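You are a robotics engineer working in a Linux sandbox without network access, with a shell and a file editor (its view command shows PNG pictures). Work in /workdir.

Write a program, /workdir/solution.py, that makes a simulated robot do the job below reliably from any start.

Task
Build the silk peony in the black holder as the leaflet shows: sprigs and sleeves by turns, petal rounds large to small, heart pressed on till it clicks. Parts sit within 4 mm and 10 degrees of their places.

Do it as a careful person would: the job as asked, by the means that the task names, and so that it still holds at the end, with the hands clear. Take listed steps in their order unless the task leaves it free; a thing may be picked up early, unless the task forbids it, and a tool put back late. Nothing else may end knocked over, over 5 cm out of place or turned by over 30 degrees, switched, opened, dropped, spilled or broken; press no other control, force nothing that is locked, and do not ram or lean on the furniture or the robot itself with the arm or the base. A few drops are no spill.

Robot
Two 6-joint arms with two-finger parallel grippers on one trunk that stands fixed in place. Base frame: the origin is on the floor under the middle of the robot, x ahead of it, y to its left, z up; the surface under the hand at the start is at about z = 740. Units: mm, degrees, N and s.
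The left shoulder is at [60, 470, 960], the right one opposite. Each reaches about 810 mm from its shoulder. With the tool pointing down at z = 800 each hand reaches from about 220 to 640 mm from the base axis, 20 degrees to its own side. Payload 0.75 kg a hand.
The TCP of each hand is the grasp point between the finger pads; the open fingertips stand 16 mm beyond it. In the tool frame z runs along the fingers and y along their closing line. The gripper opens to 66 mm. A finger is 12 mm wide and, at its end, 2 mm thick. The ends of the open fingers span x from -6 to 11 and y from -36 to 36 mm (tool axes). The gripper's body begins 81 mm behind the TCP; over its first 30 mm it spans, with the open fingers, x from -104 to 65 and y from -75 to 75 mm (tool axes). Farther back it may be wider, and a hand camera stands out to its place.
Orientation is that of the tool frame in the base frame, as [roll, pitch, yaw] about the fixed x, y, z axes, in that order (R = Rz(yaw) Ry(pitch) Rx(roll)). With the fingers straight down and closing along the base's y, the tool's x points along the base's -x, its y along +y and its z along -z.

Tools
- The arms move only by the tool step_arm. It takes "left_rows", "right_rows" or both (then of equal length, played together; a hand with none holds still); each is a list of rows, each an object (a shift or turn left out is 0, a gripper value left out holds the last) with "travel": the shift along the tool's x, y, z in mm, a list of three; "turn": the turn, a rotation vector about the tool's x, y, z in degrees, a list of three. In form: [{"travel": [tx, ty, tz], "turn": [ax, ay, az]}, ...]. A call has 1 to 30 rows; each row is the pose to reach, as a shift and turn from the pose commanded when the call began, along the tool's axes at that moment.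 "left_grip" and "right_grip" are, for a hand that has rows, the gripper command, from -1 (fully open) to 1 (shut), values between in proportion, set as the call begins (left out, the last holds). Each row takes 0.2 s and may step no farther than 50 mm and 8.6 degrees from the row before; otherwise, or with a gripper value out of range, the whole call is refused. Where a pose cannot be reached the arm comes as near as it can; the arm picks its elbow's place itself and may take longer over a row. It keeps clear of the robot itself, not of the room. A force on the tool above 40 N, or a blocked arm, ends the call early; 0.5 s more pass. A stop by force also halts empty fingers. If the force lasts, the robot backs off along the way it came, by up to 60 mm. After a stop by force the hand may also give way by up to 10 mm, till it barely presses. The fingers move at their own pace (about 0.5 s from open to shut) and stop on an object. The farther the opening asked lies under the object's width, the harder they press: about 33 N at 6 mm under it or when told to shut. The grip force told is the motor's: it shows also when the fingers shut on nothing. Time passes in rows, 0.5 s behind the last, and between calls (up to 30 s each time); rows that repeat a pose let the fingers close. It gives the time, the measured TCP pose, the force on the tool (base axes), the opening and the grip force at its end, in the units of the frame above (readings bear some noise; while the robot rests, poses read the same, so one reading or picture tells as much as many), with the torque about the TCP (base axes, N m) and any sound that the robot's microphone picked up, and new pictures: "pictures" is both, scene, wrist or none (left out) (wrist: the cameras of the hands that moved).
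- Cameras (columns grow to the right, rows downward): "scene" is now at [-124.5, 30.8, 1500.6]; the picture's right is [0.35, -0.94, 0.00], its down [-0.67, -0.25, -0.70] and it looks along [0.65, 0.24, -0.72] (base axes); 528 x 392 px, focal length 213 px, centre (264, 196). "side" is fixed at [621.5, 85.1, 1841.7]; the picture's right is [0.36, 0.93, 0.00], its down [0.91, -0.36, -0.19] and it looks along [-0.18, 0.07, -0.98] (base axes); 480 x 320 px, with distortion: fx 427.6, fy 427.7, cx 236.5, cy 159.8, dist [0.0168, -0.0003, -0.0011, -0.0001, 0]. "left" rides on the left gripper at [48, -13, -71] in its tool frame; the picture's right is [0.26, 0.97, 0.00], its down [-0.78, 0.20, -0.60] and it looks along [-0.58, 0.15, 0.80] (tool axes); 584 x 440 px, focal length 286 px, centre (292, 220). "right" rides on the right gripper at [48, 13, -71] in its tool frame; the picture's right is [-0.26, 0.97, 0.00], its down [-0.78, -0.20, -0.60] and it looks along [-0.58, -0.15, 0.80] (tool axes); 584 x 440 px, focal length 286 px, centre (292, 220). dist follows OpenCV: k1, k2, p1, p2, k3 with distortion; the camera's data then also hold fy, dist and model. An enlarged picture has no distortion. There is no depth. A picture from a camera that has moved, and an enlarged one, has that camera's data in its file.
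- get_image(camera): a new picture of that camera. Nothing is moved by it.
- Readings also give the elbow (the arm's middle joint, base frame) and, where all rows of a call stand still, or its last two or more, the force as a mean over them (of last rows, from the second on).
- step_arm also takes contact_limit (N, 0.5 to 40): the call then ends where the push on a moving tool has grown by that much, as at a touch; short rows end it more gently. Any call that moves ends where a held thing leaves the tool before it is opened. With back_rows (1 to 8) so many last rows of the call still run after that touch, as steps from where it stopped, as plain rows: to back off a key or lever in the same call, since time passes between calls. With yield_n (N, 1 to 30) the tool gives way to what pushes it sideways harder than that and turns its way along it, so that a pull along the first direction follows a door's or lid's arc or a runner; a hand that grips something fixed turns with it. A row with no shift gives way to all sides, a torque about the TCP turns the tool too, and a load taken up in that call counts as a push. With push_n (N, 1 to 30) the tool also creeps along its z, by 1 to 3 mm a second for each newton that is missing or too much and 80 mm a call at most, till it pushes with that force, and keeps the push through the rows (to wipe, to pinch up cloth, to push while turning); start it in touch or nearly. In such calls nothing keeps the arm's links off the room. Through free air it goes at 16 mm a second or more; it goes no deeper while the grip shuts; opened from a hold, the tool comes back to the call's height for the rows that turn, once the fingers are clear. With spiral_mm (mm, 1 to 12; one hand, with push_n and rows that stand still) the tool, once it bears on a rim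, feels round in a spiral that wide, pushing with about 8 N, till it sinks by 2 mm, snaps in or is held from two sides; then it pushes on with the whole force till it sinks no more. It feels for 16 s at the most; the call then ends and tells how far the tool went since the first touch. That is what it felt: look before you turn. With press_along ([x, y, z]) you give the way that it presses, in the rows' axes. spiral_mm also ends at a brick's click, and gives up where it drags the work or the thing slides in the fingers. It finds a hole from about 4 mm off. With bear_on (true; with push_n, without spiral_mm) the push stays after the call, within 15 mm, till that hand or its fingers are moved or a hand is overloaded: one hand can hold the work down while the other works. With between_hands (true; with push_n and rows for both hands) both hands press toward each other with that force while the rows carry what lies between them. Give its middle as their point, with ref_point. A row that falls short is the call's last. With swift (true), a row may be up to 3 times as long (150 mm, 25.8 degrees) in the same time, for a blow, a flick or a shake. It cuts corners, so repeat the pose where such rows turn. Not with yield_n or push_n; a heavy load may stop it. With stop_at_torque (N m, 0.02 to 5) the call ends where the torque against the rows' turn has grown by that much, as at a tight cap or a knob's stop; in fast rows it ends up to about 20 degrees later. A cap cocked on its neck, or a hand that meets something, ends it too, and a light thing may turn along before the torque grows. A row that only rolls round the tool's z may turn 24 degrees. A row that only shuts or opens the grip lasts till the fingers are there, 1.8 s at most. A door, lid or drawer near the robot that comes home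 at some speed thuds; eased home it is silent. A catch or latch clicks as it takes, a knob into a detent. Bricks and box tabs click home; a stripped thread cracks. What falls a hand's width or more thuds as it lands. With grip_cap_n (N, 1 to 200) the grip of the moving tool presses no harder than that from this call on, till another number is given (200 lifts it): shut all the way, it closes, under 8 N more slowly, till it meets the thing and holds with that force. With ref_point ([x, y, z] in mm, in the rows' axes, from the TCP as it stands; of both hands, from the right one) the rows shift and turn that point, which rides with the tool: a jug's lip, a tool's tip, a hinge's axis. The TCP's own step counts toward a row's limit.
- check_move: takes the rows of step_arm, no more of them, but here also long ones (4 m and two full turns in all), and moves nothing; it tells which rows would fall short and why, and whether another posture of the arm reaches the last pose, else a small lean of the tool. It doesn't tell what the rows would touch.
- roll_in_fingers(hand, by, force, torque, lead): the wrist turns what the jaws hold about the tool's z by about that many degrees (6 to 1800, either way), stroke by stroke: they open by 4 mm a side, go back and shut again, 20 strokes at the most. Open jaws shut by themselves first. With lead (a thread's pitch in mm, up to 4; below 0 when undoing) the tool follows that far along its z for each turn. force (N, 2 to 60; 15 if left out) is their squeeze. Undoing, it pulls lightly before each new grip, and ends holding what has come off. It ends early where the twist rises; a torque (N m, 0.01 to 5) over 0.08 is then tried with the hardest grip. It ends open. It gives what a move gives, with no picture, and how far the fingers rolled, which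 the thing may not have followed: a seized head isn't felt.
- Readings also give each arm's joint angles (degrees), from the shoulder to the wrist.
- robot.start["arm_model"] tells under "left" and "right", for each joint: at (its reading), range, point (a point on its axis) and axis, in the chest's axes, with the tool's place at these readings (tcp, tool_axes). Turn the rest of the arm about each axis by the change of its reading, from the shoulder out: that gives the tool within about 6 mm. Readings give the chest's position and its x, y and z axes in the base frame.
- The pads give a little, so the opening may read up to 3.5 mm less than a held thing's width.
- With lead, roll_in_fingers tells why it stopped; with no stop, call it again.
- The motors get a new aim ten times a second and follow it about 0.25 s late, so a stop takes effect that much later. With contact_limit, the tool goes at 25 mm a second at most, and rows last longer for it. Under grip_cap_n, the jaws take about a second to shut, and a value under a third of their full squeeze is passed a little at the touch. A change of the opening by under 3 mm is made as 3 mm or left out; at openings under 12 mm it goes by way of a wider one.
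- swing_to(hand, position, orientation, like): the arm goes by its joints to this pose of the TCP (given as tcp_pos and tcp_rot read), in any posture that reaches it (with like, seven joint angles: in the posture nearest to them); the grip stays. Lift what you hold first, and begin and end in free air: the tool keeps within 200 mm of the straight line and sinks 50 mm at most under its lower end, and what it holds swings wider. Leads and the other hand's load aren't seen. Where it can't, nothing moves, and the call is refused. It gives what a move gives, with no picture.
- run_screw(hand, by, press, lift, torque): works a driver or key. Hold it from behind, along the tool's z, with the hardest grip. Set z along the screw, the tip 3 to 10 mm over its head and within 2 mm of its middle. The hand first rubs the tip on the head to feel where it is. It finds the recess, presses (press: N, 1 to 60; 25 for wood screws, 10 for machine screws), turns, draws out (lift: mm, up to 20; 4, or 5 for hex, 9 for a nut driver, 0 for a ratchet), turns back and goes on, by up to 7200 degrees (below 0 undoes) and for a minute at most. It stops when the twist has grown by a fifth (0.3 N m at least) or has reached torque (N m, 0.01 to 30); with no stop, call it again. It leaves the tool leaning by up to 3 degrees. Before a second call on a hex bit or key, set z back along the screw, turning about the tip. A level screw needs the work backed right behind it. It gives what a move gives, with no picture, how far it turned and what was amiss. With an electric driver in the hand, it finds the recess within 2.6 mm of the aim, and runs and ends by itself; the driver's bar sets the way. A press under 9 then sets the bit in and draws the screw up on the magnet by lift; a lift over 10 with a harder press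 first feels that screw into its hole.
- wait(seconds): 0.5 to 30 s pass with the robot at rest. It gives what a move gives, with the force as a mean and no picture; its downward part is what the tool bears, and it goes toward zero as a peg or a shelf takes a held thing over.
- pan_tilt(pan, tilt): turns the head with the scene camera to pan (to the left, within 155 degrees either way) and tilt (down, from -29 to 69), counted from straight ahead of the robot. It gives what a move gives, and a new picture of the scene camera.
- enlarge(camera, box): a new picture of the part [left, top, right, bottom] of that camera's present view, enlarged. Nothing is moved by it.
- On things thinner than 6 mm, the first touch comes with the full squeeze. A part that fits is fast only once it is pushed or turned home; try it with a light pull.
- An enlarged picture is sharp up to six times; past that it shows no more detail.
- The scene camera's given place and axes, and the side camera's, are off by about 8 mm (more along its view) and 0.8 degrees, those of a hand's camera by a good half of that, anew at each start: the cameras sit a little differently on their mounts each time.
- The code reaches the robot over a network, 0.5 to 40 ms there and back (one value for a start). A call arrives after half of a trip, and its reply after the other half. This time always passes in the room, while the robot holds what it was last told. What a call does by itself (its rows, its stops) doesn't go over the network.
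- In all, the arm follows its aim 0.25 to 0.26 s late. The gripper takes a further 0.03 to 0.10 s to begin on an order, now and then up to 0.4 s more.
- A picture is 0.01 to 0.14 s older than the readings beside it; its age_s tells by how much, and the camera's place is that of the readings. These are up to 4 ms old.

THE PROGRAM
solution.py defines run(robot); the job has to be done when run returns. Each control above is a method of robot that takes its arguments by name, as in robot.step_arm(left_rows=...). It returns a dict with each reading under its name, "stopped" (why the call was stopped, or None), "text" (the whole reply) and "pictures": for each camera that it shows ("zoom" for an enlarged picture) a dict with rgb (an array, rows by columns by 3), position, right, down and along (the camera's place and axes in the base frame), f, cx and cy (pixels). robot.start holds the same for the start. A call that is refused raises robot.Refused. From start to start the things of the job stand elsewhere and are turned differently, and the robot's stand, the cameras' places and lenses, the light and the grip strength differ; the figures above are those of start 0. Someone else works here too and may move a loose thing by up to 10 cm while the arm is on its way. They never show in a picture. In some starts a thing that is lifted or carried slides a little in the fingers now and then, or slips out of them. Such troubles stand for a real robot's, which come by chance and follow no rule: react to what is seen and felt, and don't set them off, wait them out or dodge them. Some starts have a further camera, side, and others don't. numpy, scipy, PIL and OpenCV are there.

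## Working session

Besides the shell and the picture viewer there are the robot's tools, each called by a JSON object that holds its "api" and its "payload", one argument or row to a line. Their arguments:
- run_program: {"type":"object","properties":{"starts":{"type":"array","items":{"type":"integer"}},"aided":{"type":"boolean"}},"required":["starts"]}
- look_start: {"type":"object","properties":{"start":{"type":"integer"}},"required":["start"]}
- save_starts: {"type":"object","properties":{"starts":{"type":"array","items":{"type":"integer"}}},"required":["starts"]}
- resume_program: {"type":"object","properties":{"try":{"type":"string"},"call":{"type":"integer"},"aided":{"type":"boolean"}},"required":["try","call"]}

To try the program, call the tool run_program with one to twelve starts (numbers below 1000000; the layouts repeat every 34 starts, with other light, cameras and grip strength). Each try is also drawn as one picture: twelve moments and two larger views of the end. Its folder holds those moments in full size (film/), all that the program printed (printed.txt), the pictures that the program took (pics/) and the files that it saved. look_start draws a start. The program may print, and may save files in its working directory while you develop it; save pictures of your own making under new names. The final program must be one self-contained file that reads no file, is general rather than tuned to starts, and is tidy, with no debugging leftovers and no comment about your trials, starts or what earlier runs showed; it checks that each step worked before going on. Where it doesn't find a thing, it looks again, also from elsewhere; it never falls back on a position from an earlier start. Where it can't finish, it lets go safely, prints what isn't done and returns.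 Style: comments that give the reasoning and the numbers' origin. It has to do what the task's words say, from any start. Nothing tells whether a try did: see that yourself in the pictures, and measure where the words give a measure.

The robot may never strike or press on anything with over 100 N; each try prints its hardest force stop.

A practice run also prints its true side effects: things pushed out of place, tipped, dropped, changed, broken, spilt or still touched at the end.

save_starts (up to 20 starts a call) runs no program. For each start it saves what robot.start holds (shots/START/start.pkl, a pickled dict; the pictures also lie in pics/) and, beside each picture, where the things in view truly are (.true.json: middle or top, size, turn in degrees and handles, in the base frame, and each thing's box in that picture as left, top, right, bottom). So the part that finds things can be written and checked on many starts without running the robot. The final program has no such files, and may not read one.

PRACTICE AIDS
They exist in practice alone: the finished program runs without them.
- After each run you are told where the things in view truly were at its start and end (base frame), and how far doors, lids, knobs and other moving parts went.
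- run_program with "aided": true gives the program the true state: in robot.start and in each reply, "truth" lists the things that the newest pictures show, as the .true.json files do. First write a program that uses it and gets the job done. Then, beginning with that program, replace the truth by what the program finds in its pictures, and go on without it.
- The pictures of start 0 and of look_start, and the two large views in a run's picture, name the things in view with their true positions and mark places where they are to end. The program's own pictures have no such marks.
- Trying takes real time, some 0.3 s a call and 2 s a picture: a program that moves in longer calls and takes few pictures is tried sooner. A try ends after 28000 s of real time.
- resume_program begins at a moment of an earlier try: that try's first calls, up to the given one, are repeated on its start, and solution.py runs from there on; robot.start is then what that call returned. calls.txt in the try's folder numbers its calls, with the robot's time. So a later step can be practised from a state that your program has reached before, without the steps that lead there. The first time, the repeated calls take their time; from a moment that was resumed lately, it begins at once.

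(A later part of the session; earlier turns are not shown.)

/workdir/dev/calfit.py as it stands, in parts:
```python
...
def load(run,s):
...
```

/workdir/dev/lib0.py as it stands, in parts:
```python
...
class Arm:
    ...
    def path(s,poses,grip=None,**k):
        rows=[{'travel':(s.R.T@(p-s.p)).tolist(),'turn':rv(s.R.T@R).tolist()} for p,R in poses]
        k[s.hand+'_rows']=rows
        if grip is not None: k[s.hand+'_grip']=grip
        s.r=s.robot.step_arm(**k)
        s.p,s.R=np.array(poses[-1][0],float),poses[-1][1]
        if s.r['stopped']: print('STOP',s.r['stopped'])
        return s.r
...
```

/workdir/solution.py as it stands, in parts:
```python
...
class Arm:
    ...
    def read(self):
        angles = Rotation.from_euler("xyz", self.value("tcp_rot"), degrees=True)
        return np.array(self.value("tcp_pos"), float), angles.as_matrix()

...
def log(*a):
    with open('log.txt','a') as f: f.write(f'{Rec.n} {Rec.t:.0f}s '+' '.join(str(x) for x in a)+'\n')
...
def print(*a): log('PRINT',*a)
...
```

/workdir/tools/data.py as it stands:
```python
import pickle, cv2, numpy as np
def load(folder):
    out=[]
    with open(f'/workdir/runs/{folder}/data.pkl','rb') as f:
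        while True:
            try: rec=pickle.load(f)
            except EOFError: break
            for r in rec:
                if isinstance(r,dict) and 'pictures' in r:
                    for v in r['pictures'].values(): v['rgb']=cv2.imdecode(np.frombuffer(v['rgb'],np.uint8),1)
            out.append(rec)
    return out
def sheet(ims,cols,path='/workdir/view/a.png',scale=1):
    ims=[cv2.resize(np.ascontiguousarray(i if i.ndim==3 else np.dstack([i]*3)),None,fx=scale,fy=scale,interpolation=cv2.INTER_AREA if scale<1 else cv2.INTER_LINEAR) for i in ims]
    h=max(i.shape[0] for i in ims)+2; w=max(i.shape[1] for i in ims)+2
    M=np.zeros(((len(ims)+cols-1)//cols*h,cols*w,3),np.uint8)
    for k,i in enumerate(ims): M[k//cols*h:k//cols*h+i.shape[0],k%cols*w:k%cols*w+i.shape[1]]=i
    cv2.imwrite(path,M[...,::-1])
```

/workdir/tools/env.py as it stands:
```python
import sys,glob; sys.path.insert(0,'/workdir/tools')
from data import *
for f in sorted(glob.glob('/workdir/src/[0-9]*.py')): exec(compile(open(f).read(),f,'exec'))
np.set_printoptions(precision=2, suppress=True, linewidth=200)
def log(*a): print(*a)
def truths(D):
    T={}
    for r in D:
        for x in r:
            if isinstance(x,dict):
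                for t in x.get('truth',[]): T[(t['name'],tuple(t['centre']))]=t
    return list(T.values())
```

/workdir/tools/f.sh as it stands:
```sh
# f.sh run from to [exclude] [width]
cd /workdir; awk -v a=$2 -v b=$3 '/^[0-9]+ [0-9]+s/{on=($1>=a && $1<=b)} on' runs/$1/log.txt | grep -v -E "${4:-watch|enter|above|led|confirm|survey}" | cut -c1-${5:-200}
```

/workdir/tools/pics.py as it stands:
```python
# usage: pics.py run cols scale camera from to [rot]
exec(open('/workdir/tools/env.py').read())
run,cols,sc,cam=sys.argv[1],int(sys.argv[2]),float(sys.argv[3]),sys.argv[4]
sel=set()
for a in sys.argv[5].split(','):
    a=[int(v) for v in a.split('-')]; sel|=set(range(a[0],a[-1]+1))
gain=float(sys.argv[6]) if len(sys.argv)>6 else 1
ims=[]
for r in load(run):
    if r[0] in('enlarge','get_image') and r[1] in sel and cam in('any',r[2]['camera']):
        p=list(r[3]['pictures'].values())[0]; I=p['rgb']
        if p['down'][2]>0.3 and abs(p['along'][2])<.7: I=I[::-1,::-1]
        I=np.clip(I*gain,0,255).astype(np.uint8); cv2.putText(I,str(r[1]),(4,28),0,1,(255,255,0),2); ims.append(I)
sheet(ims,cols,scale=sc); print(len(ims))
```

View /workdir/view/a.png

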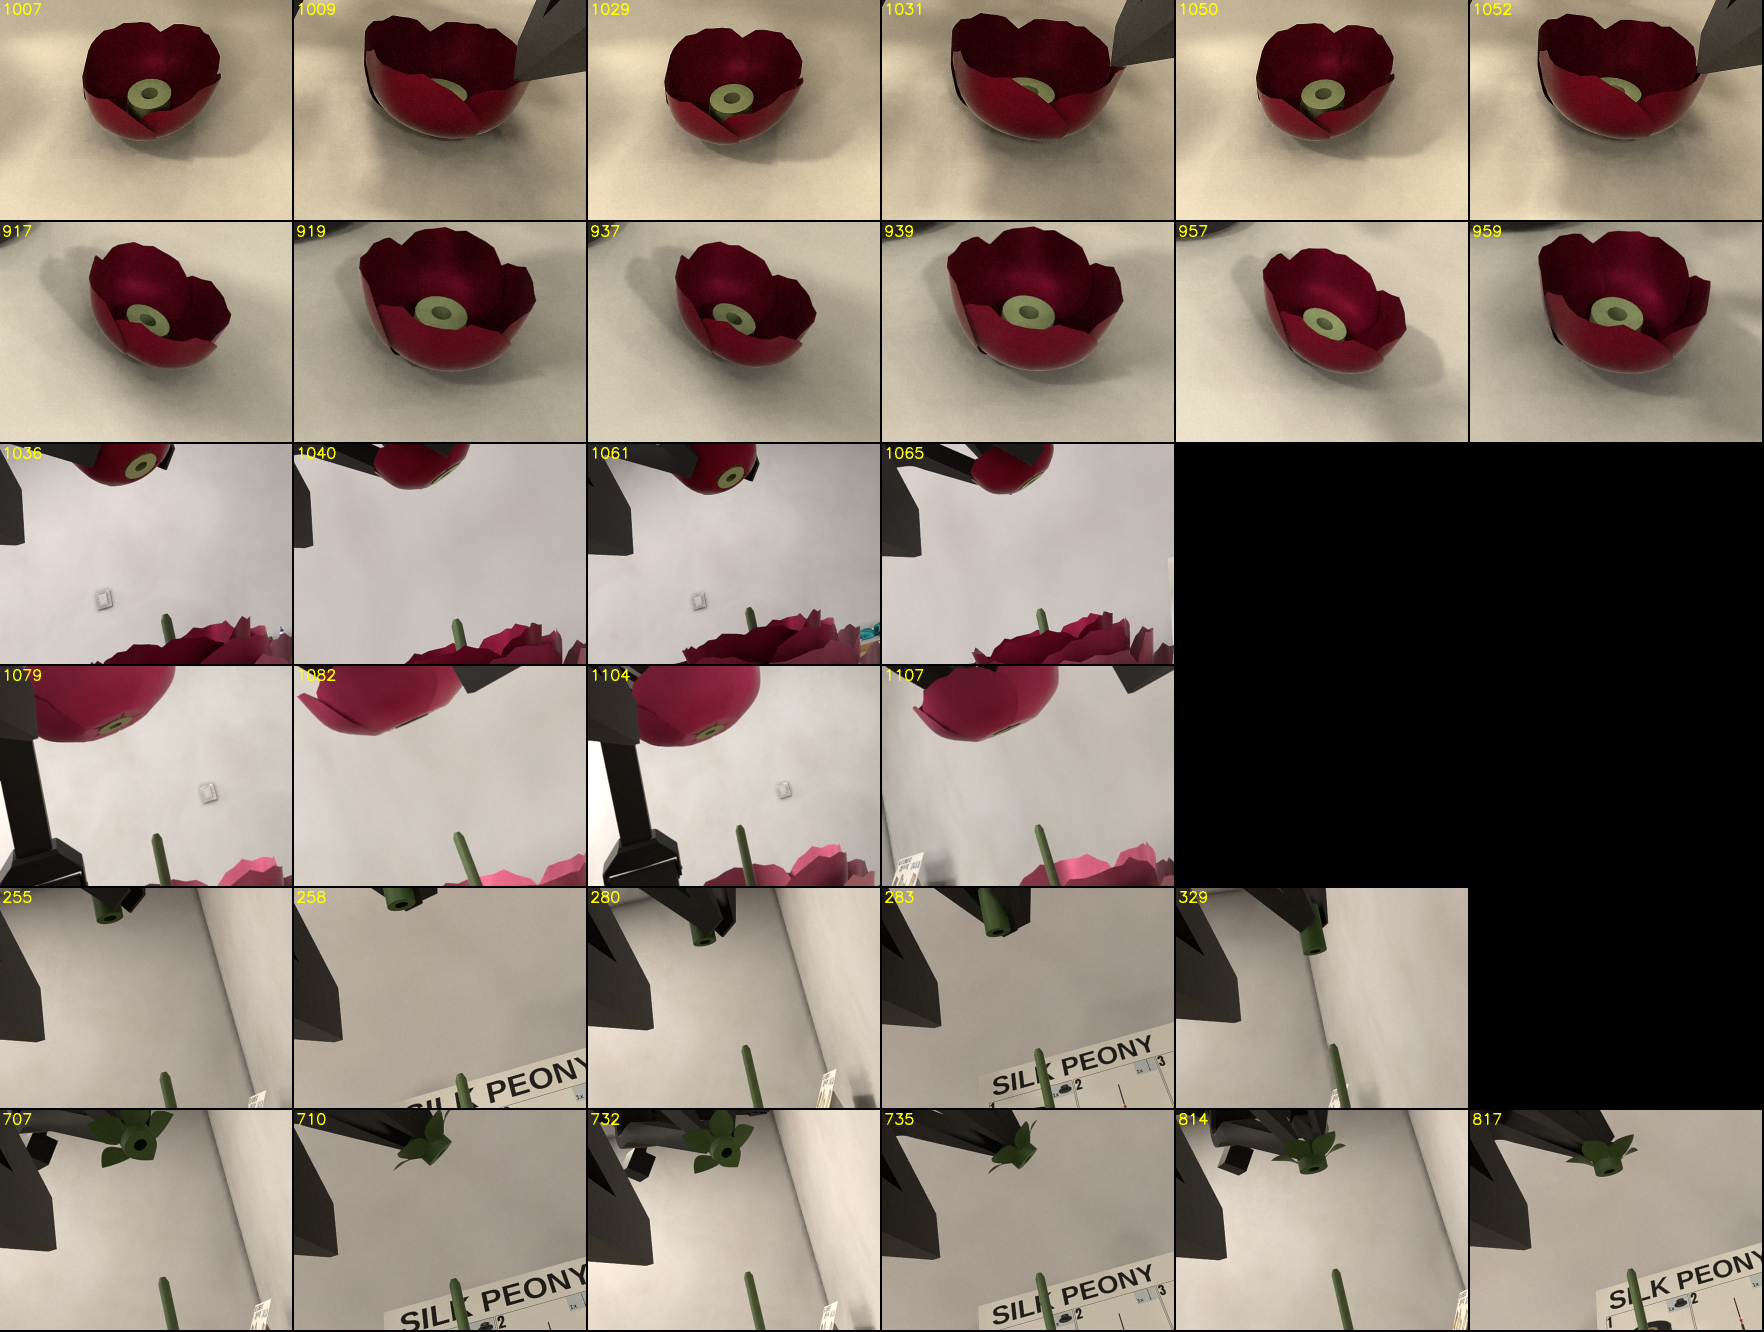

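```bash
cd /workdir; sh tools/f.sh 064_start257 1085 1250 "opened|watch|travel|survey" 150 | awk '/press/{n++; if(n%3)next}1' ; python3 tools/pics.py 064_start257 6 0.5 right 1095-1460 1.3
```

```text
1089 1490s down [-0.79  0.62 -0.35] [-0.08  0.14 -0.07] [3.5 4.  2.7 3.4 3.3 2.8 3.2 4.1]
1090 1490s gripped heart 14.2 -61.030829211009156 18 [-0.32 -0.   -0.95] [ 9.67 -0.   25.35]
1101 1507s sight heart mouth [-0.05  0.69 -0.19] 0.55 end [ 1.45 -1.1  -1.1 ] 0.02
1119 1522s above 12 [ 0.26 -0.26 -0.01]
1120 1523s enter [-0.19 -0.29  1.29] [-6.4, 5.0, -1.1]
1121 1524s enter [-1.76  1.48  0.84] [-0.2, -0.1, 4.1]
1122 1525s enter [-0.89  0.3   5.92] [3.5, -3.8, 4.1]
1122 1525s led 1.4261580334801405 [-0.84 -0.39  5.92]
1125 1527s press [ 0.75 -0.31  7.19] [-7.1, 7.9, 2.7] -8 [-0.21 -0.08  0.06]
1128 1529s press [-1.29  0.34  7.43] [-4.3, 5.3, 9.4] -15 [-0.06 -0.34  0.06]
1131 1531s press [-0.82  1.33  7.62] [7.0, -7.2, 22.3] -23 [-0.4  -0.3  -0.06]
1134 1534s press [ 0.71 -1.65 12.76] [3.2, -1.5, 19.1] -25 [0.46 0.26 0.16]
1137 1536s press [-1.32  1.37 13.61] [2.5, -3.3, 25.2] -32 [-0.47 -0.51 -0.01]
1140 1538s press [ 0.69  1.62 14.06] [2.6, -3.6, 30.9] -39 [-0.48 -0.08 -0.3 ]
1143 1540s press [-0.55 -0.57 14.09] [-0.1, 0.6, 34.1] -46 [-0.28 -0.15  0.18]
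1146 1543s press [ 0.1   1.65 14.39] [-4.9, 3.1, 36.3] -53 [-0.27 -0.41 -0.37]
1148 1547s eased [ 1.73 -0.96 12.  ] [-5.4, 3.8, -6.3] [ 0.06  0.4  -0.39]
1154 1550s pulled [ 0.15  0.93 -3.39] -0.0037398816936488055
1155 1550s TROUBLE the heart did not click
1162 1562s confirm ('round', 42) 15.5
1163 1562s confirm ('stamen', 0) 20.0
1179 1577s down [-0.94  1.34 -0.75] [-0.74 -0.25 -0.39] [3.2 3.7 3.4 4.1 3.8 4.3 3.3]
1186 1584s outline heart [383.6  -34.61 751.5 ] [ 0.06 -0.05  1.  ] 0.13791918751439133
1186 1584s inspect heart [383.6  -34.61 751.5 ] [ 4.6  -4.61 -4.5 ] 0.13791918751439133
1192 1591s down [-0.41 -0.81  0.76] [-0.11 -0.02  0.1 ] [3.6 3.  4.  4.4 4.9 3. ]
1193 1592s gripped heart 14.5 -57.46212443192519 18 [-0.31  0.   -0.95] [ 7.25 -0.   25.35]
1204 1613s sight heart mouth [-0.1  -0.25 -0.08] 0.13 end [-0.51 -0.09 -0.79] 0.02
1212 1620s above 2 [-0.25 -0.33 -2.97]
1213 1621s enter [-0.15 -0.15 -0.38] [4.9, -4.8, 4.4]
1214 1622s enter [ 0.08 -0.53  1.73] [5.0, -4.9, 4.8]
1215 1622s enter [-0.19 -0.41  3.43] [4.6, -3.7, 5.4]
1216 1623s enter [-0.01 -0.25  4.72] [4.1, -3.6, 4.7]
1216 1623s led 0.6562187668999542 [0.09 0.   4.72]
1218 1625s press [-0.91 -0.01  6.87] [5.8, -3.3, 7.6] 3 [-0.33 -0.48  0.03]
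1221 1627s press [0.86 0.59 7.39] [-7.5, 6.5, 5.8] -4 [-0.21 -0.06 -0.01]
1224 1629s press [-0.67  1.22  7.36] [-3.1, 1.9, 12.4] -12 [-0.2  -0.33 -0.06]
1227 1631s press [-2.07 -0.21  7.95] [6.5, -4.9, 22.2] -18 [-0.13 -0.39  0.07]
1230 1633s press [ 0.86  0.59 10.9 ] [2.1, -2.7, 25.1] -23 [-0.15  0.04 -0.25]
1233 1636s press [-0.9   0.19 12.54] [-0.2, -1.2, 27.7] -29 [-0.22 -0.35  0.28]
1236 1638s press [-1.97  0.19 12.86] [4.1, -3.1, 33.9] -36 [-0.33 -0.61 -0.01]
1239 1640s press [ 0.01  0.48 13.39] [0.2, 0.6, 37.0] -43 [-0.21 -0.18 -0.16]
1240 1644s eased [ 1.68 -1.24 10.43] [2.7, -0.8, 0.0] [ 0.4   0.24 -0.4 ]
1245 1646s pulled [-0.55  1.01 -0.66] -0.0049657534246575485
1246 1646s TROUBLE the heart did not click
20
```

View /workdir/view/a.png

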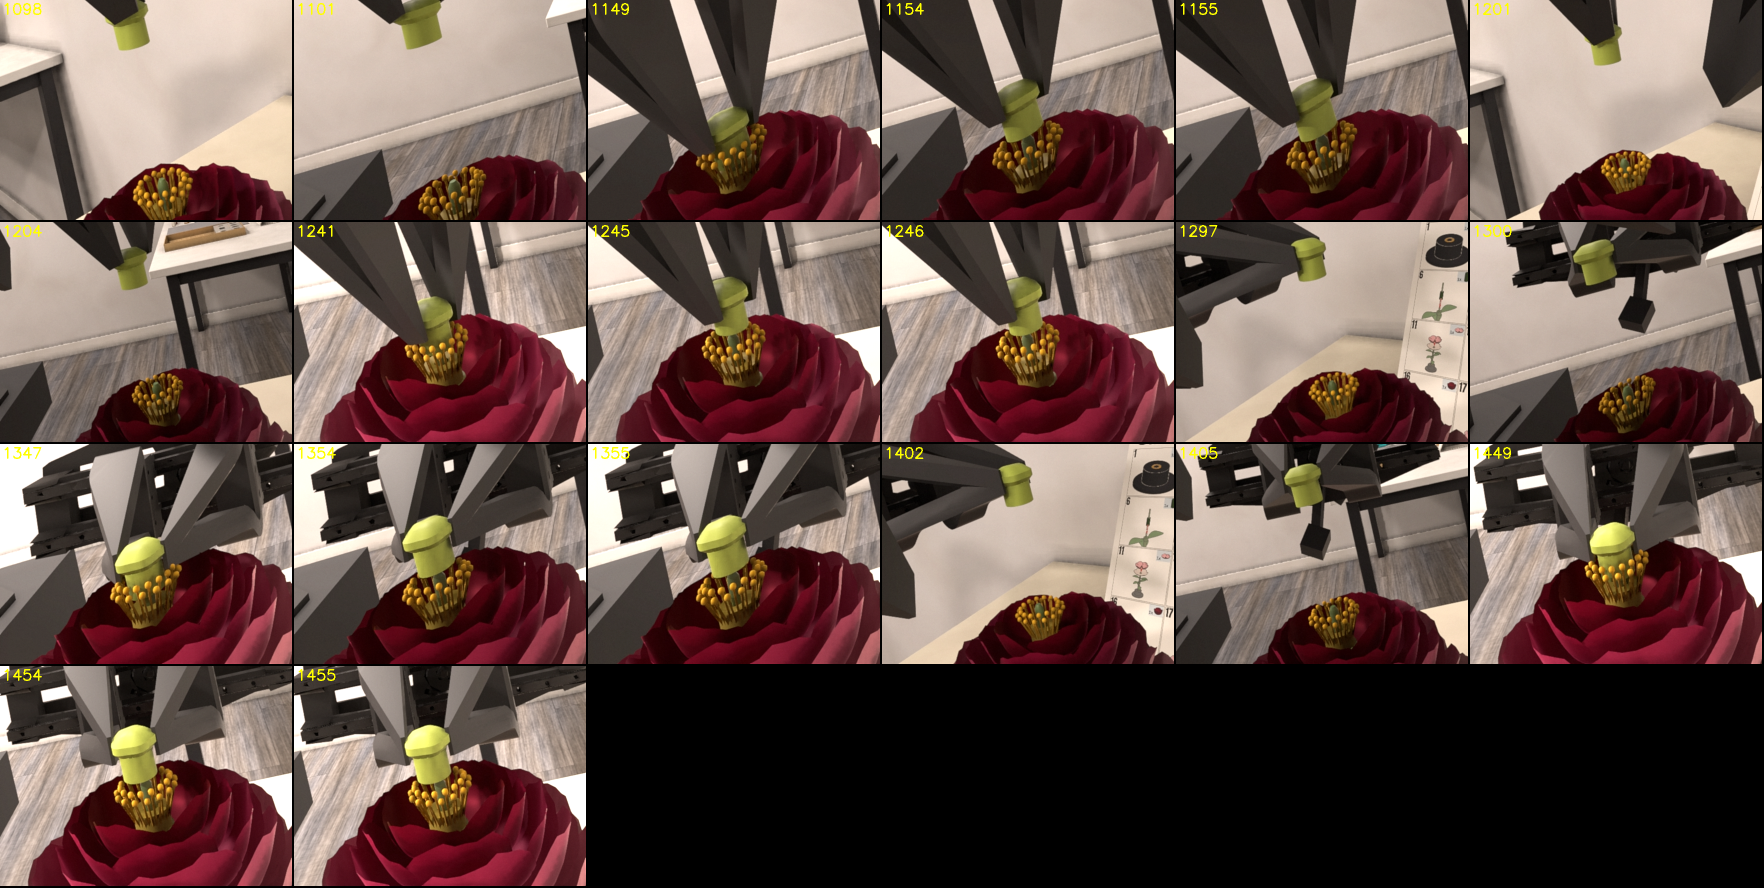

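```bash
cd /workdir; cat > /tmp/pr.py <<'E'
import re,glob,sys,numpy as np
v=lambda s,k=0:np.array(re.findall(r'\[(.*?)\]',s)[k].replace(',',' ').split(),float)
for f in sorted(sum((glob.glob(f'/workdir/runs/{b}*/log.txt') for b in sys.argv[1:]),[])):
    L=open(f).read().split('\n'); cur=[]; g=''
    for l in L:
        if 'gripped heart' in l: g=' '.join(l.split()[4:7:2])
        if 's press ' in l: cur.append((v(l)[2],v(l,1)[2],l))
        if 'snap' in l: cur.append('SNAP')
        if ('s eased' in l or 'TROUBLE' in l) and cur:
            c=[x for x in cur if x!='SNAP']; z=np.array([x[0] for x in c]); F=np.array([x[1] for x in c])
            base=np.median(z[(F>7)&(F<16)]) if ((F>7)&(F<16)).any() else z[-1]
            k=np.argmax(z>base+1.5) if (z>base+1.5).any() else -1
            print(f[14:26],g,'SNAP' if 'SNAP' in cur else '----','n',len(c),'z',base.round(1),z[-1],'Fmax',F.max(),'lead',c[-1][2].split(']')[2].split()[0],'slip at',(F[max(0,k-3):k+1].max(),c[k][2].split(']')[2].split()[0]) if k>=0 else ''); cur=[]
E
python3 /tmp/pr.py 058 063 064 | sed 's/np.float64//'; for f in $(ls runs/*/solution.py | awk -F_ '!s[$1]++'); do echo $f $(grep -A3 "def press" $f | md5sum | cut -c1-6) $(grep -A1 "def press" $f | tail -1 | cut -c1-150); done | awk '!s[$2]++'
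```

```text
058_start156 14.6 24 SNAP n 22 z 7.2 8.14 Fmax 23.9 lead -39 slip at 
058_start164 14.4 34 SNAP n 20 z 7.2 8.36 Fmax 23.5 lead -31 slip at 
058_start166 14.7 34 SNAP n 5 z 7.5 8.44 Fmax 10.7 lead -5 slip at 
058_start168 14.5 40 SNAP n 17 z 7.0 8.57 Fmax 16.8 lead -24 slip at ((16.6), '-24')
058_start169 14.6 30 SNAP n 23 z 6.8 8.15 Fmax 21.6 lead -29 slip at 
058_start171 14.5 18 SNAP n 11 z 7.5 8.71 Fmax 14.4 lead 1 slip at 
058_start172 14.8 43 SNAP n 10 z 6.9 8.11 Fmax 19.0 lead -19 slip at 
058_start173 14.7 24 SNAP n 6 z 7.0 8.03 Fmax 16.2 lead -8 slip at 
058_start174 14.6 34 SNAP n 12 z 6.6 7.73 Fmax 17.5 lead -20 slip at 
058_start175 14.5 30 SNAP n 7 z 7.1 7.69 Fmax 15.2 lead -6 slip at 
063_start210 14.4 18 SNAP n 7 z 7.3 8.28 Fmax 12.6 lead -11 slip at 
063_start211 14.4 18 SNAP n 16 z 7.5 8.73 Fmax 20.0 lead -13 slip at 
063_start212 14.6 18 SNAP n 11 z 6.7 7.88 Fmax 22.7 lead -31 slip at 
063_start213 14.6 24 SNAP n 12 z 6.8 8.08 Fmax 15.9 lead -11 slip at 
063_start214 14.8 34 SNAP n 21 z 7.2 8.01 Fmax 22.4 lead -43 slip at 
063_start214 14.8 30 SNAP n 14 z 7.3 8.19 Fmax 15.5 lead -7 slip at 
063_start215 14.7 37 SNAP n 18 z 7.0 7.42 Fmax 15.7 lead -36 slip at 
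063_start217 14.5 34 SNAP n 17 z 6.6 7.89 Fmax 19.3 lead -29 slip at 
063_start218 14.6 34 SNAP n 16 z 6.7 8.1 Fmax 24.6 lead -41 slip at 
063_start219 14.4 24 SNAP n 13 z 7.1 8.06 Fmax 15.5 lead -4 slip at 
063_start220 14.7 18 SNAP n 16 z 7.1 8.11 Fmax 15.5 lead -11 slip at 
063_start221 14.5 34 SNAP n 20 z 6.7 7.93 Fmax 21.2 lead -25 slip at 
064_start253 14.5 24 SNAP n 19 z 6.9 7.22 Fmax 22.2 lead -24 slip at 
064_start256 14.4 34 SNAP n 4 z 7.0 8.1 Fmax 12.5 lead -6 slip at 
064_start257 14.2 18 ---- n 25 z 7.4 14.47 Fmax 36.3 lead -56 slip at ((22.3), '-26')
064_start257 14.5 18 ---- n 23 z 7.4 13.39 Fmax 37.0 lead -43 slip at ((22.2), '-19')
064_start257 14.5 15 ---- n 23 z 6.9 8.62 Fmax 37.3 lead -47 slip at ((37.3), '-47')
064_start257 14.8 15 ---- n 23 z 7.4 8.87 Fmax 37.9 lead -45 slip at 
064_start257 14.5 15 ---- n 22 z 6.8 8.04 Fmax 39.0 lead -47 slip at 
064_start257 14.5 15 ---- n 22 z 7.6 9.26 Fmax 35.5 lead -44 slip at ((34.8), '-42')
064_start257 14.5 15 ---- n 23 z 7.3 8.64 Fmax 37.0 lead -44 slip at 
064_start257 14.8 15 ---- n 23 z 7.7 9.08 Fmax 36.9 lead -46 slip at 
064_start257 14.5 15 ---- n 19 z 4.9 6.64 Fmax 37.4 lead -44 slip at ((29.5), '-35')
064_start257 14.5 15 ---- n 22 z 6.8 8.0 Fmax 39.2 lead -48 slip at 
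064_start257 14.5 15 ---- n 20 z 5.7 7.33 Fmax 37.4 lead -44 slip at ((37.4), '-44')
064_start257 14.5 15 ---- n 21 z 6.5 7.97 Fmax 37.4 lead -45 slip at 
064_start259 14.8 18 ---- n 21 z 7.4 13.08 Fmax 34.9 lead -45 slip at ((22.5), '-36')
064_start259 14.8 18 ---- n 28 z 7.4 13.25 Fmax 36.6 lead -54 slip at ((24.3), '-27')
064_start259 14.8 18 SNAP n 15 z 7.6 11.84 Fmax 24.3 lead -27 slip at ((19.3), '-23')
064_start260 14.6 40 SNAP n 13 z 7.0 7.8 Fmax 19.3 lead -26 slip at 
064_start261 14.5 37 SNAP n 17 z 6.6 7.4 Fmax 17.8 lead -23 slip at 
064_start262 14.1 24 SNAP n 6 z 7.3 8.26 Fmax 17.3 lead -7 slip at 
064_start267 14.8 18 SNAP n 17 z 7.6 8.95 Fmax 20.2 lead -13 slip at 
runs/004_start0/solution.py d41d8c
runs/032_start5/solution.py 31eced arm, _, grasp = self.held
runs/040_start13/solution.py 4dc27c """The heart slides on by 7 mm of its 11. Shut fingers push it the rest, harder and harder, till it clicks."""
runs/049_start11/solution.py 20b832 """Push the heart home, harder and harder, till it clicks. It catches only if it is straight, so the fingers keep hold."""
runs/052_start130/solution.py ec013d """Push the heart home, harder and harder, till it clicks.
runs/053_start130/solution.py 079dbe arm=self.left
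runs/054_start130/solution.py ea243e arm=self.left
```

```bash
cd /workdir; grep -A34 "def press" runs/040_start13/solution.py | cut -c1-200; for d in runs/0[345]*; do if grep -q "press" $d/log.txt 2>/dev/null; then echo "$d $(grep -c 'snap' $d/log.txt) snap, $(grep -c 'did not click' $d/log.txt) noclick, $(grep -c 's press ' $d/log.txt) steps"; fi; done | grep -v "^runs/05[568]"
```

```text
    def press(self):
        """The heart slides on by 7 mm of its 11. Shut fingers push it the rest, harder and harder, till it clicks."""
        arm, (aim, axes) = self.left, self.last_entry
        corner = PAD + [np.clip(-30 * axes[2, 0], -4.5, 4.5), 0, 0]      # the lowest edge of the leaning fingertips
        aim = aim + (HUB_HEIGHT["heart"] - 6) * UP
        arm.set_opening(0, grip_cap_n=200)
        self.travel(arm, arm.solve(aim + HOVER * UP - axes @ corner, axes))
        self.line_up(corner, aim, axes, 0.8)
        for count in range(30):
            lack = self.sink(corner, aim, 2.5)
            log("press", lack, arm.value("wrist_force"), arm.command[0][2] - arm.read()[0][2])
            clicked = "click" in self.link.reply["text"]
            if clicked or lack[2] > 10 or norm(arm.value("wrist_force")) > 37:      # it has slid off, or the robot would stop
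                break
        arm.leave(HOVER * UP)
        if not clicked:
            raise Trouble("the heart did not click")

    def set_down(self):
        """Put what a hand holds on the nearest free place."""
        arm, part, grasp = self.held
        place = self.free_place(arm, part, grasp, self.heights(), lambda moved: True)
        if place is None:
            raise Trouble(f"there is no place to put the {part} down")
        self.put(*place)

    def recover(self):
        """Get the hands clear and see anew how things stand."""
        for arm in self.arms:
            if not (self.holds() and arm is self.held[0]):
                arm.load = arm.load[:0]
                if arm.opening() < 15:
                    arm.set_opening(22)
            if arm.point(PAD)[2] < TABLE + 60:
                arm.leave(75 * UP)
runs/039_start5 0 snap, 0 noclick, 14 steps
runs/044_start11 0 snap, 6 noclick, 150 steps
runs/046_start11 0 snap, 0 noclick, 32 steps
runs/048_start11 1 snap, 0 noclick, 27 steps
runs/049_start11 1 snap, 0 noclick, 31 steps
runs/050_start68 1 snap, 0 noclick, 12 steps
runs/050_start70 1 snap, 0 noclick, 13 steps
runs/050_start90 1 snap, 2 noclick, 45 steps
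runs/051_start103 1 snap, 0 noclick, 17 steps
runs/051_start105 1 snap, 0 noclick, 12 steps
runs/051_start106 1 snap, 0 noclick, 10 steps
runs/051_start110 1 snap, 0 noclick, 11 steps
runs/051_start111 1 snap, 1 noclick, 37 steps
runs/051_start116 1 snap, 0 noclick, 15 steps
runs/051_start122 1 snap, 1 noclick, 51 steps
runs/051_start127 1 snap, 0 noclick, 18 steps
runs/051_start130 1 snap, 4 noclick, 132 steps
runs/051_start133 1 snap, 0 noclick, 17 steps
runs/052_start130 1 snap, 0 noclick, 23 steps
runs/053_start130 0 snap, 0 noclick, 3 steps
runs/054_start130 0 snap, 0 noclick, 38 steps
runs/057_start183 1 snap, 0 noclick, 18 steps
```

```bash
cd /workdir; ls dev; for r in 053_start130 054_start130; do echo == $r; tail -n 45 runs/$r/solution.py | grep -v b64decode | cut -c1-170 | tail -n 32; done; cut -c1-140 runs/054_start130/log.txt | tail -40
```

```text
calfit.py
calfit2.py
e1.py
e10.py
e11.py
e12.py
e13.py
e14.py
e15.py
e16.py
e17.py
e18.py
e2.py
e3.py
e4.py
e5.py
e6.py
e7.py
e8.py
e9.py
f1.py
f2.py
f3.py
kin.py
lib0.py
lib1.py
lib2.py
lib3.py
r.py
r1.py
r2.py
r3.py
x1.py
== 053_start130
    B.survey(B.scene_views())
    return B
def tr(B,tag):
    r=B.robot.get_image(camera='right')
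    log(tag,[(t['name'][:9],t['centre'],{k:v for k,v in t.items() if 'tilt' in k or 'lean' in k}) for t in r.get('truth',[]) if t['name'] in('flower heart','flower stem')
    B.right.look(B.tip+3*UP,50)
def press(self,foot,aim,axes):
    arm=self.left
    for _ in range(4): lack=self.sink(foot,aim,2.5,axes)
    log('seated',lack,arm.value('wrist_force')); tr(self,'held')
    arm.set_opening(22); tr(self,'free')
    corner=PAD+[4.5,0,0]; goal=aim+8*UP
    arm.leave(22*UP); arm.approach(corner,goal+20*UP,axes)
    arm.set_opening(12)
    for h in (12,8,5,3): lack=self.sink(corner,goal,arm.point(corner)[2]-goal[2]-h,axes)
    for _ in range(8):
        if norm(lack[:2])<0.6: break
        lack=self.sink(corner,goal,0.5)
    log('over',lack); tr(self,'over')
    for k in range(36):
        if self.link.clicked or norm(arm.value("wrist_force"))>37 or lack[2]>6: break
        lack=self.sink(corner,goal,2.5,axes)
        log('press',lack,arm.value('wrist_force'),arm.opening())
        if k%6==5: tr(self,'pressing')
    tr(self,'end')
    for _ in range(36):
        if arm.point(corner)[2]<goal[2]+4: arm.approach(corner,at_height(goal,arm.point(corner)[2]+3),axes)
    tr(self,'eased')
Florist.press=press
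def main(robot):
    B=resumed(robot); B.step(); log('DONE')
def run(robot): guarded(main,robot)
== 054_start130
    log(tag,[(t['name'][:9],t['centre'],{k:v for k,v in t.items() if 'tilt' in k or 'lean' in k}) for t in r.get('truth',[]) if t['name'] in('flower heart','flower stem')
    B.right.look(B.tip+3*UP,60)
def press(self,foot,aim,axes):
    arm=self.left
    for _ in range(3): lack=self.sink(foot,aim,2.5,axes)
    for _ in range(5): lack=self.sink(foot,aim+(self.ring-self.tip)*[1,1,0],0,axes)
    log('seated',lack,arm.value('wrist_force')); tr(self,'held')
    self.tip=at_height(self.ring,TIP)
Florist.press=press
def push(self):
    arm,heart=self.left,Part('heart',self.tip)
    grasp=Grasp(heart,0,77.6); grasp.foot=np.array([12,0,1.3])-9.5*grasp.up
    yaw,axes=next(filter(None,(self.threading_pose(heart,grasp,bend,False) for bend in (40,29,22))))
    log('yaw',yaw,azimuth_of(arm.outward(self.tip)))
    arm.set_opening(8)
    self.travel(arm,arm.solve(self.tip+self.over(HOVER+10)-axes@grasp.foot,axes))
    self.travel(self.right,self.watch)
    lack=self.line_up(grasp.foot,self.tip+4*UP,axes,1)
    log('over',lack,arm.joints()); tr(self,'over')
    for k in range(40):
        if self.link.clicked or norm(arm.value("wrist_force"))>37 or lack[2]>10: break
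        lack=self.sink(grasp.foot,self.tip,2.5,axes)
        log('press',lack,arm.value('wrist_force'),arm.opening())
        if k%6==5: tr(self,'pressing')
    tr(self,'end')
    for _ in range(36):
        if arm.point(grasp.foot)[2]<TIP+6: arm.approach(grasp.foot,at_height(self.tip,arm.point(grasp.foot)[2]+3),axes)
    tr(self,'eased')
    arm.leave(HOVER*UP)
def main(robot):
    B=resumed(robot); B.fetch('heart',0); B.thread(); B.watch=B.right.joints(); tr(B,'free'); B.park(B.right); push(B); B.confirm(); log('DONE')
def run(robot): guarded(main,robot)
102 1643s press [-0.47  0.05  2.67] [-0.2, 1.3, 16.9] 7.9
103 1643s pressing [('flower st', [595.0, 99.0, 868.0], {'tilt': 0}), ('flower he', [594.0, 99.0, 987.0], {'tilt': 4})]
105 1644s press [-0.53 -0.01  2.69] [-2.1, 0.9, 18.8] 7.9
106 1644s press [-0.85  0.17  2.71] [0.6, -0.6, 19.4] 7.9
107 1645s press [-1.51  0.13  2.76] [4.4, -1.6, 20.2] 7.9
108 1646s press [-0.52  0.34  4.63] [4.1, -1.7, 20.7] 8.2
109 1647s press [-0.33  0.33  4.64] [7.8, -4.5, 22.4] 8.2
110 1647s press [-0.24  0.34  4.63] [6.1, -2.7, 23.7] 8.2
111 1647s pressing [('flower st', [594.0, 100.0, 868.0], {'tilt': 1}), ('flower he', [593.0, 100.0, 986.0], {'tilt': 6})]
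113 1648s press [-0.56  0.21  4.65] [6.8, -3.5, 24.7] 8.2
114 1649s press [0.46 0.36 4.82] [0.7, -1.4, 24.5] 8.2
115 1650s press [0.37 0.07 4.82] [2.5, -2.7, 25.8] 8.2
116 1650s press [ 0.13 -0.16  4.72] [-1.3, 0.5, 28.1] 8.2
117 1651s press [ 0.03 -0.23  4.72] [-0.2, -0.5, 28.8] 8.2
118 1652s press [-0.36 -0.3   4.73] [2.2, -0.6, 28.5] 8.2
119 1652s pressing [('flower he', [593.0, 101.0, 986.0], {'tilt': 6})]
121 1653s press [-0.2  -0.23  4.64] [-3.2, 2.5, 28.7] 8.2
122 1653s press [-0.18 -0.11  4.72] [-7.3, 1.9, 29.0] 8.2
123 1654s press [-0.31 -0.03  4.74] [-6.0, 3.7, 31.4] 8.2
124 1655s press [-0.24  0.16  4.74] [-10.2, 4.7, 31.6] 8.4
125 1656s press [-0.03  0.07  4.83] [-12.3, 6.4, 32.0] 8.4
126 1656s press [0.1  0.46 4.81] [-13.4, 6.0, 31.5] 8.4
127 1656s pressing [('flower he', [593.0, 100.0, 986.0], {'tilt': 7})]
129 1657s press [-0.01  0.56  4.81] [-15.6, 7.5, 32.4] 8.4
130 1658s press [-0.23  0.52  4.82] [-15.4, 6.8, 34.5] 8.4
131 1658s end [('flower he', [593.0, 100.0, 986.0], {'tilt': 7})]
160 1679s                              ~~~~^^^
  File "solution.py", line 1732, in push
    if arm.point(grasp.foot)[2]<TIP+6: arm.approach(grasp.foot,at_height(self.tip,arm.point(grasp.foot)[2]+3),axes)
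                                       ~~~~~~~~~~~~^^^^^^^^^^^^^^^^^^^^^^^^^^^^^^^^^^^^^^^^^^^^^^^^^^^^^^^^^^^^^^^^
  File "solution.py", line 316, in approach
    self.shift(point - tcp - axes @ offset, turn_of(axes @ now.T), **options)
    ~~~~~~~~~~^^^^^^^^^^^^^^^^^^^^^^^^^^^^^^^^^^^^^^^^^^^^^^^^^^^^^^^^^^^^^^^
  File "solution.py", line 303, in shift
    self.play(poses, **options)
    ~~~~~~~~~^^^^^^^^^^^^^^^^^^
  File "solution.py", line 271, in play
    raise Trouble(f"the {self.side} arm stopped short: {reply['stopped'] or 'out of reach'}")
<run_path>.Trouble: the left arm stopped short: stopped in row 1 (left hand): the held thing left the tool; the commanded pose is now the me
```

```bash
cd /workdir; sed -i "s/'lead',c\[-1\]\[2\].split(']')\[2\].split()\[0\],//; s/,c\[k\]\[2\].split(']')\[2\].split()\[0\])/,)/" /tmp/pr.py; python3 /tmp/pr.py 048 049 050 051 052 055 056 057 | sed 's/np.float64//' | awk '$12>20 || /----/'; cat > /tmp/gf.py <<'E'
exec(open('/workdir/tools/env.py').read())
import re,os
for d in sorted(glob.glob('/workdir/runs/06[34]_*')):
    L=open(d+'/log.txt').read(); m=re.findall(r'(\d+) \d+s gripped heart',L)
    if not m: continue
    D=load(os.path.basename(d)); n=int(m[-1]); R={r[1]:r[3] for r in D if r[0]=='step_arm'}
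    print(os.path.basename(d),[(R[k]['left_grip_force'],R[k]['right_grip_force']) for k in (n,n+1) if k in R])
E
python3 /tmp/gf.py
```

```text
049_start11/ 14.8 30 SNAP n 31 z 7.1 11.01 Fmax 34.8 slip at ((23.8),)
050_start68/ 14.6 18 SNAP n 12 z 7.3 8.51 Fmax 18.5 slip at 
050_start70/ 14.4 43 SNAP n 13 z 7.0 8.3 Fmax 20.0 slip at 
050_start90/ 14.7 37 ---- n 20 z 7.7 8.96 Fmax 34.6 slip at 
050_start90/ 14.7 37 ---- n 21 z 7.6 9.17 Fmax 34.8 slip at ((32.9),)
050_start90/ 14.6 34 SNAP n 4 z 7.3 8.07 Fmax 14.9 slip at 
051_start103 14.6 18 SNAP n 17 z 7.2 8.96 Fmax 22.6 slip at ((22.6),)
051_start105 14.4 18 SNAP n 12 z 6.8 9.35 Fmax 23.2 slip at ((23.2),)
051_start106 14.6 34 SNAP n 10 z 7.2 8.44 Fmax 20.4 slip at 
051_start110 14.7 18 SNAP n 11 z 6.8 7.72 Fmax 18.8 slip at 
051_start111 14.8 24 ---- n 24 z 7.3 7.91 Fmax 34.5 slip at 
051_start111 14.5 24 SNAP n 13 z 7.3 8.29 Fmax 16.8 slip at 
051_start116 14.8 34 SNAP n 15 z 6.7 7.71 Fmax 15.2 slip at 
051_start122 14.6 24 ---- n 30 z 7.1 12.01 Fmax 34.3 slip at ((22.6),)
051_start122 14.6 24 SNAP n 21 z 7.0 8.6 Fmax 23.8 slip at ((23.8),)
051_start127 14.5 30 SNAP n 18 z 7.2 8.17 Fmax 21.7 slip at 
051_start130 14.6 37 ---- n 28 z 7.2 11.92 Fmax 35.5 slip at ((24.0),)
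051_start130 14.7 34 ---- n 28 z 7.1 11.08 Fmax 32.8 slip at ((24.0),)
051_start130 14.7 34 ---- n 27 z 7.0 11.93 Fmax 33.2 slip at ((23.9),)
051_start130 14.7 34 ---- n 27 z 7.1 12.19 Fmax 33.1 slip at ((24.5),)
051_start130 14.8 0 SNAP n 22 z 6.9 7.97 Fmax 24.9 slip at 
051_start133 14.3 37 SNAP n 17 z 6.8 8.22 Fmax 21.8 slip at 
052_start130 14.6 37 SNAP n 23 z 7.3 13.0 Fmax 27.1 slip at ((23.7),)
055_start138 14.8 43 SNAP n 13 z 6.7 8.02 Fmax 18.6 slip at 
055_start141 14.6 30 SNAP n 8 z 7.2 8.12 Fmax 10.7 slip at 
055_start142 14.6 18 SNAP n 6 z 7.6 8.48 Fmax 14.3 slip at 
055_start143 14.8 18 SNAP n 18 z 7.4 8.89 Fmax 19.4 slip at ((19.4),)
055_start146 14.7 34 SNAP n 7 z 7.4 8.23 Fmax 13.3 slip at 
055_start147 14.6 34 SNAP n 22 z 6.8 7.97 Fmax 18.1 slip at 
055_start148 14.7 34 SNAP n 12 z 7.6 8.85 Fmax 18.6 slip at 
055_start152 14.7 18 SNAP n 10 z 7.2 7.85 Fmax 14.4 slip at 
055_start153 14.4 34 SNAP n 15 z 6.5 7.86 Fmax 21.7 slip at 
056_start154 14.7 30 SNAP n 21 z 6.9 7.99 Fmax 31.6 slip at 
056_start155 14.6 18 SNAP n 7 z 7.3 8.42 Fmax 17.0 slip at 
056_start157 14.6 18 SNAP n 7 z 7.5 8.57 Fmax 17.0 slip at 
056_start158 14.5 40 SNAP n 14 z 6.9 8.01 Fmax 23.9 slip at 
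056_start159 15.0 30 SNAP n 17 z 6.8 10.85 Fmax 23.6 slip at ((23.3),)
056_start160 14.8 24 SNAP n 7 z 6.9 7.63 Fmax 14.5 slip at 
056_start162 14.5 43 SNAP n 7 z 7.1 8.01 Fmax 14.9 slip at 
056_start163 14.6 24 SNAP n 10 z 6.8 7.97 Fmax 21.7 slip at 
056_start170 14.7 18 SNAP n 14 z 7.3 8.54 Fmax 17.8 slip at 
056_start185 14.4 24 SNAP n 15 z 7.0 7.88 Fmax 15.8 slip at 
056_start187 14.4 34 SNAP n 19 z 6.7 7.7 Fmax 18.5 slip at 
057_start183 14.6 34 SNAP n 18 z 7.2 8.23 Fmax 20.1 slip at 
063_start210 [(33.2, 0.1), (32.9, 0.1)]
063_start211 [(29.9, 0.0), (30.1, 0.0)]
063_start212 [(33.4, 0.0), (33.2, 0.1)]
063_start213 [(32.6, 0.1), (32.5, 0.1)]
063_start214 [(24.4, 0.0), (24.0, 0.1)]
063_start215 [(27.6, 0.0), (27.7, 0.1)]
063_start217 [(33.1, 0.2), (33.2, 0.0)]
063_start218 [(33.1, 0.1), (33.0, 0.1)]
063_start219 [(29.0, 0.1), (29.1, 0.1)]
063_start220 [(22.7, 0.1), (22.8, 0.0)]
063_start221 [(31.3, 0.0), (31.8, 0.1)]
064_start253 [(33.0, 0.1), (33.0, 0.1)]
064_start256 [(29.7, 0.1), (29.7, 0.0)]
064_start257 [(30.6, 0.1), (30.3, 0.0)]
064_start259 [(31.2, 0.1), (31.0, 0.0)]
064_start260 [(32.9, 0.0), (33.3, 0.0)]
064_start261 [(31.2, 0.0), (32.5, 0.1)]
064_start262 [(26.8, 0.1), (26.9, 0.1)]
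064_start267 [(24.2, 0.0), (23.9, 0.1)]
```

```bash
cd /workdir; ls; wc -l src/*.py; ls tries | tail -30; df -h . | tail -1
```

```text
__pycache__
backup
cal
dev
pics
runs
shots
solution.py
src
start0
states
tools
view
  112 src/10_base.py
  209 src/20_arm.py
  269 src/30_survey.py
  120 src/35_close.py
   80 src/40_calibrate.py
  176 src/50_room.py
  360 src/70_job.py
  392 src/80_flower.py
   26 src/dev_head.py
 1744 total
/dev/vda        252G  6.2G   76G   8% /ls: cannot access 'tries': No such file or directory
```

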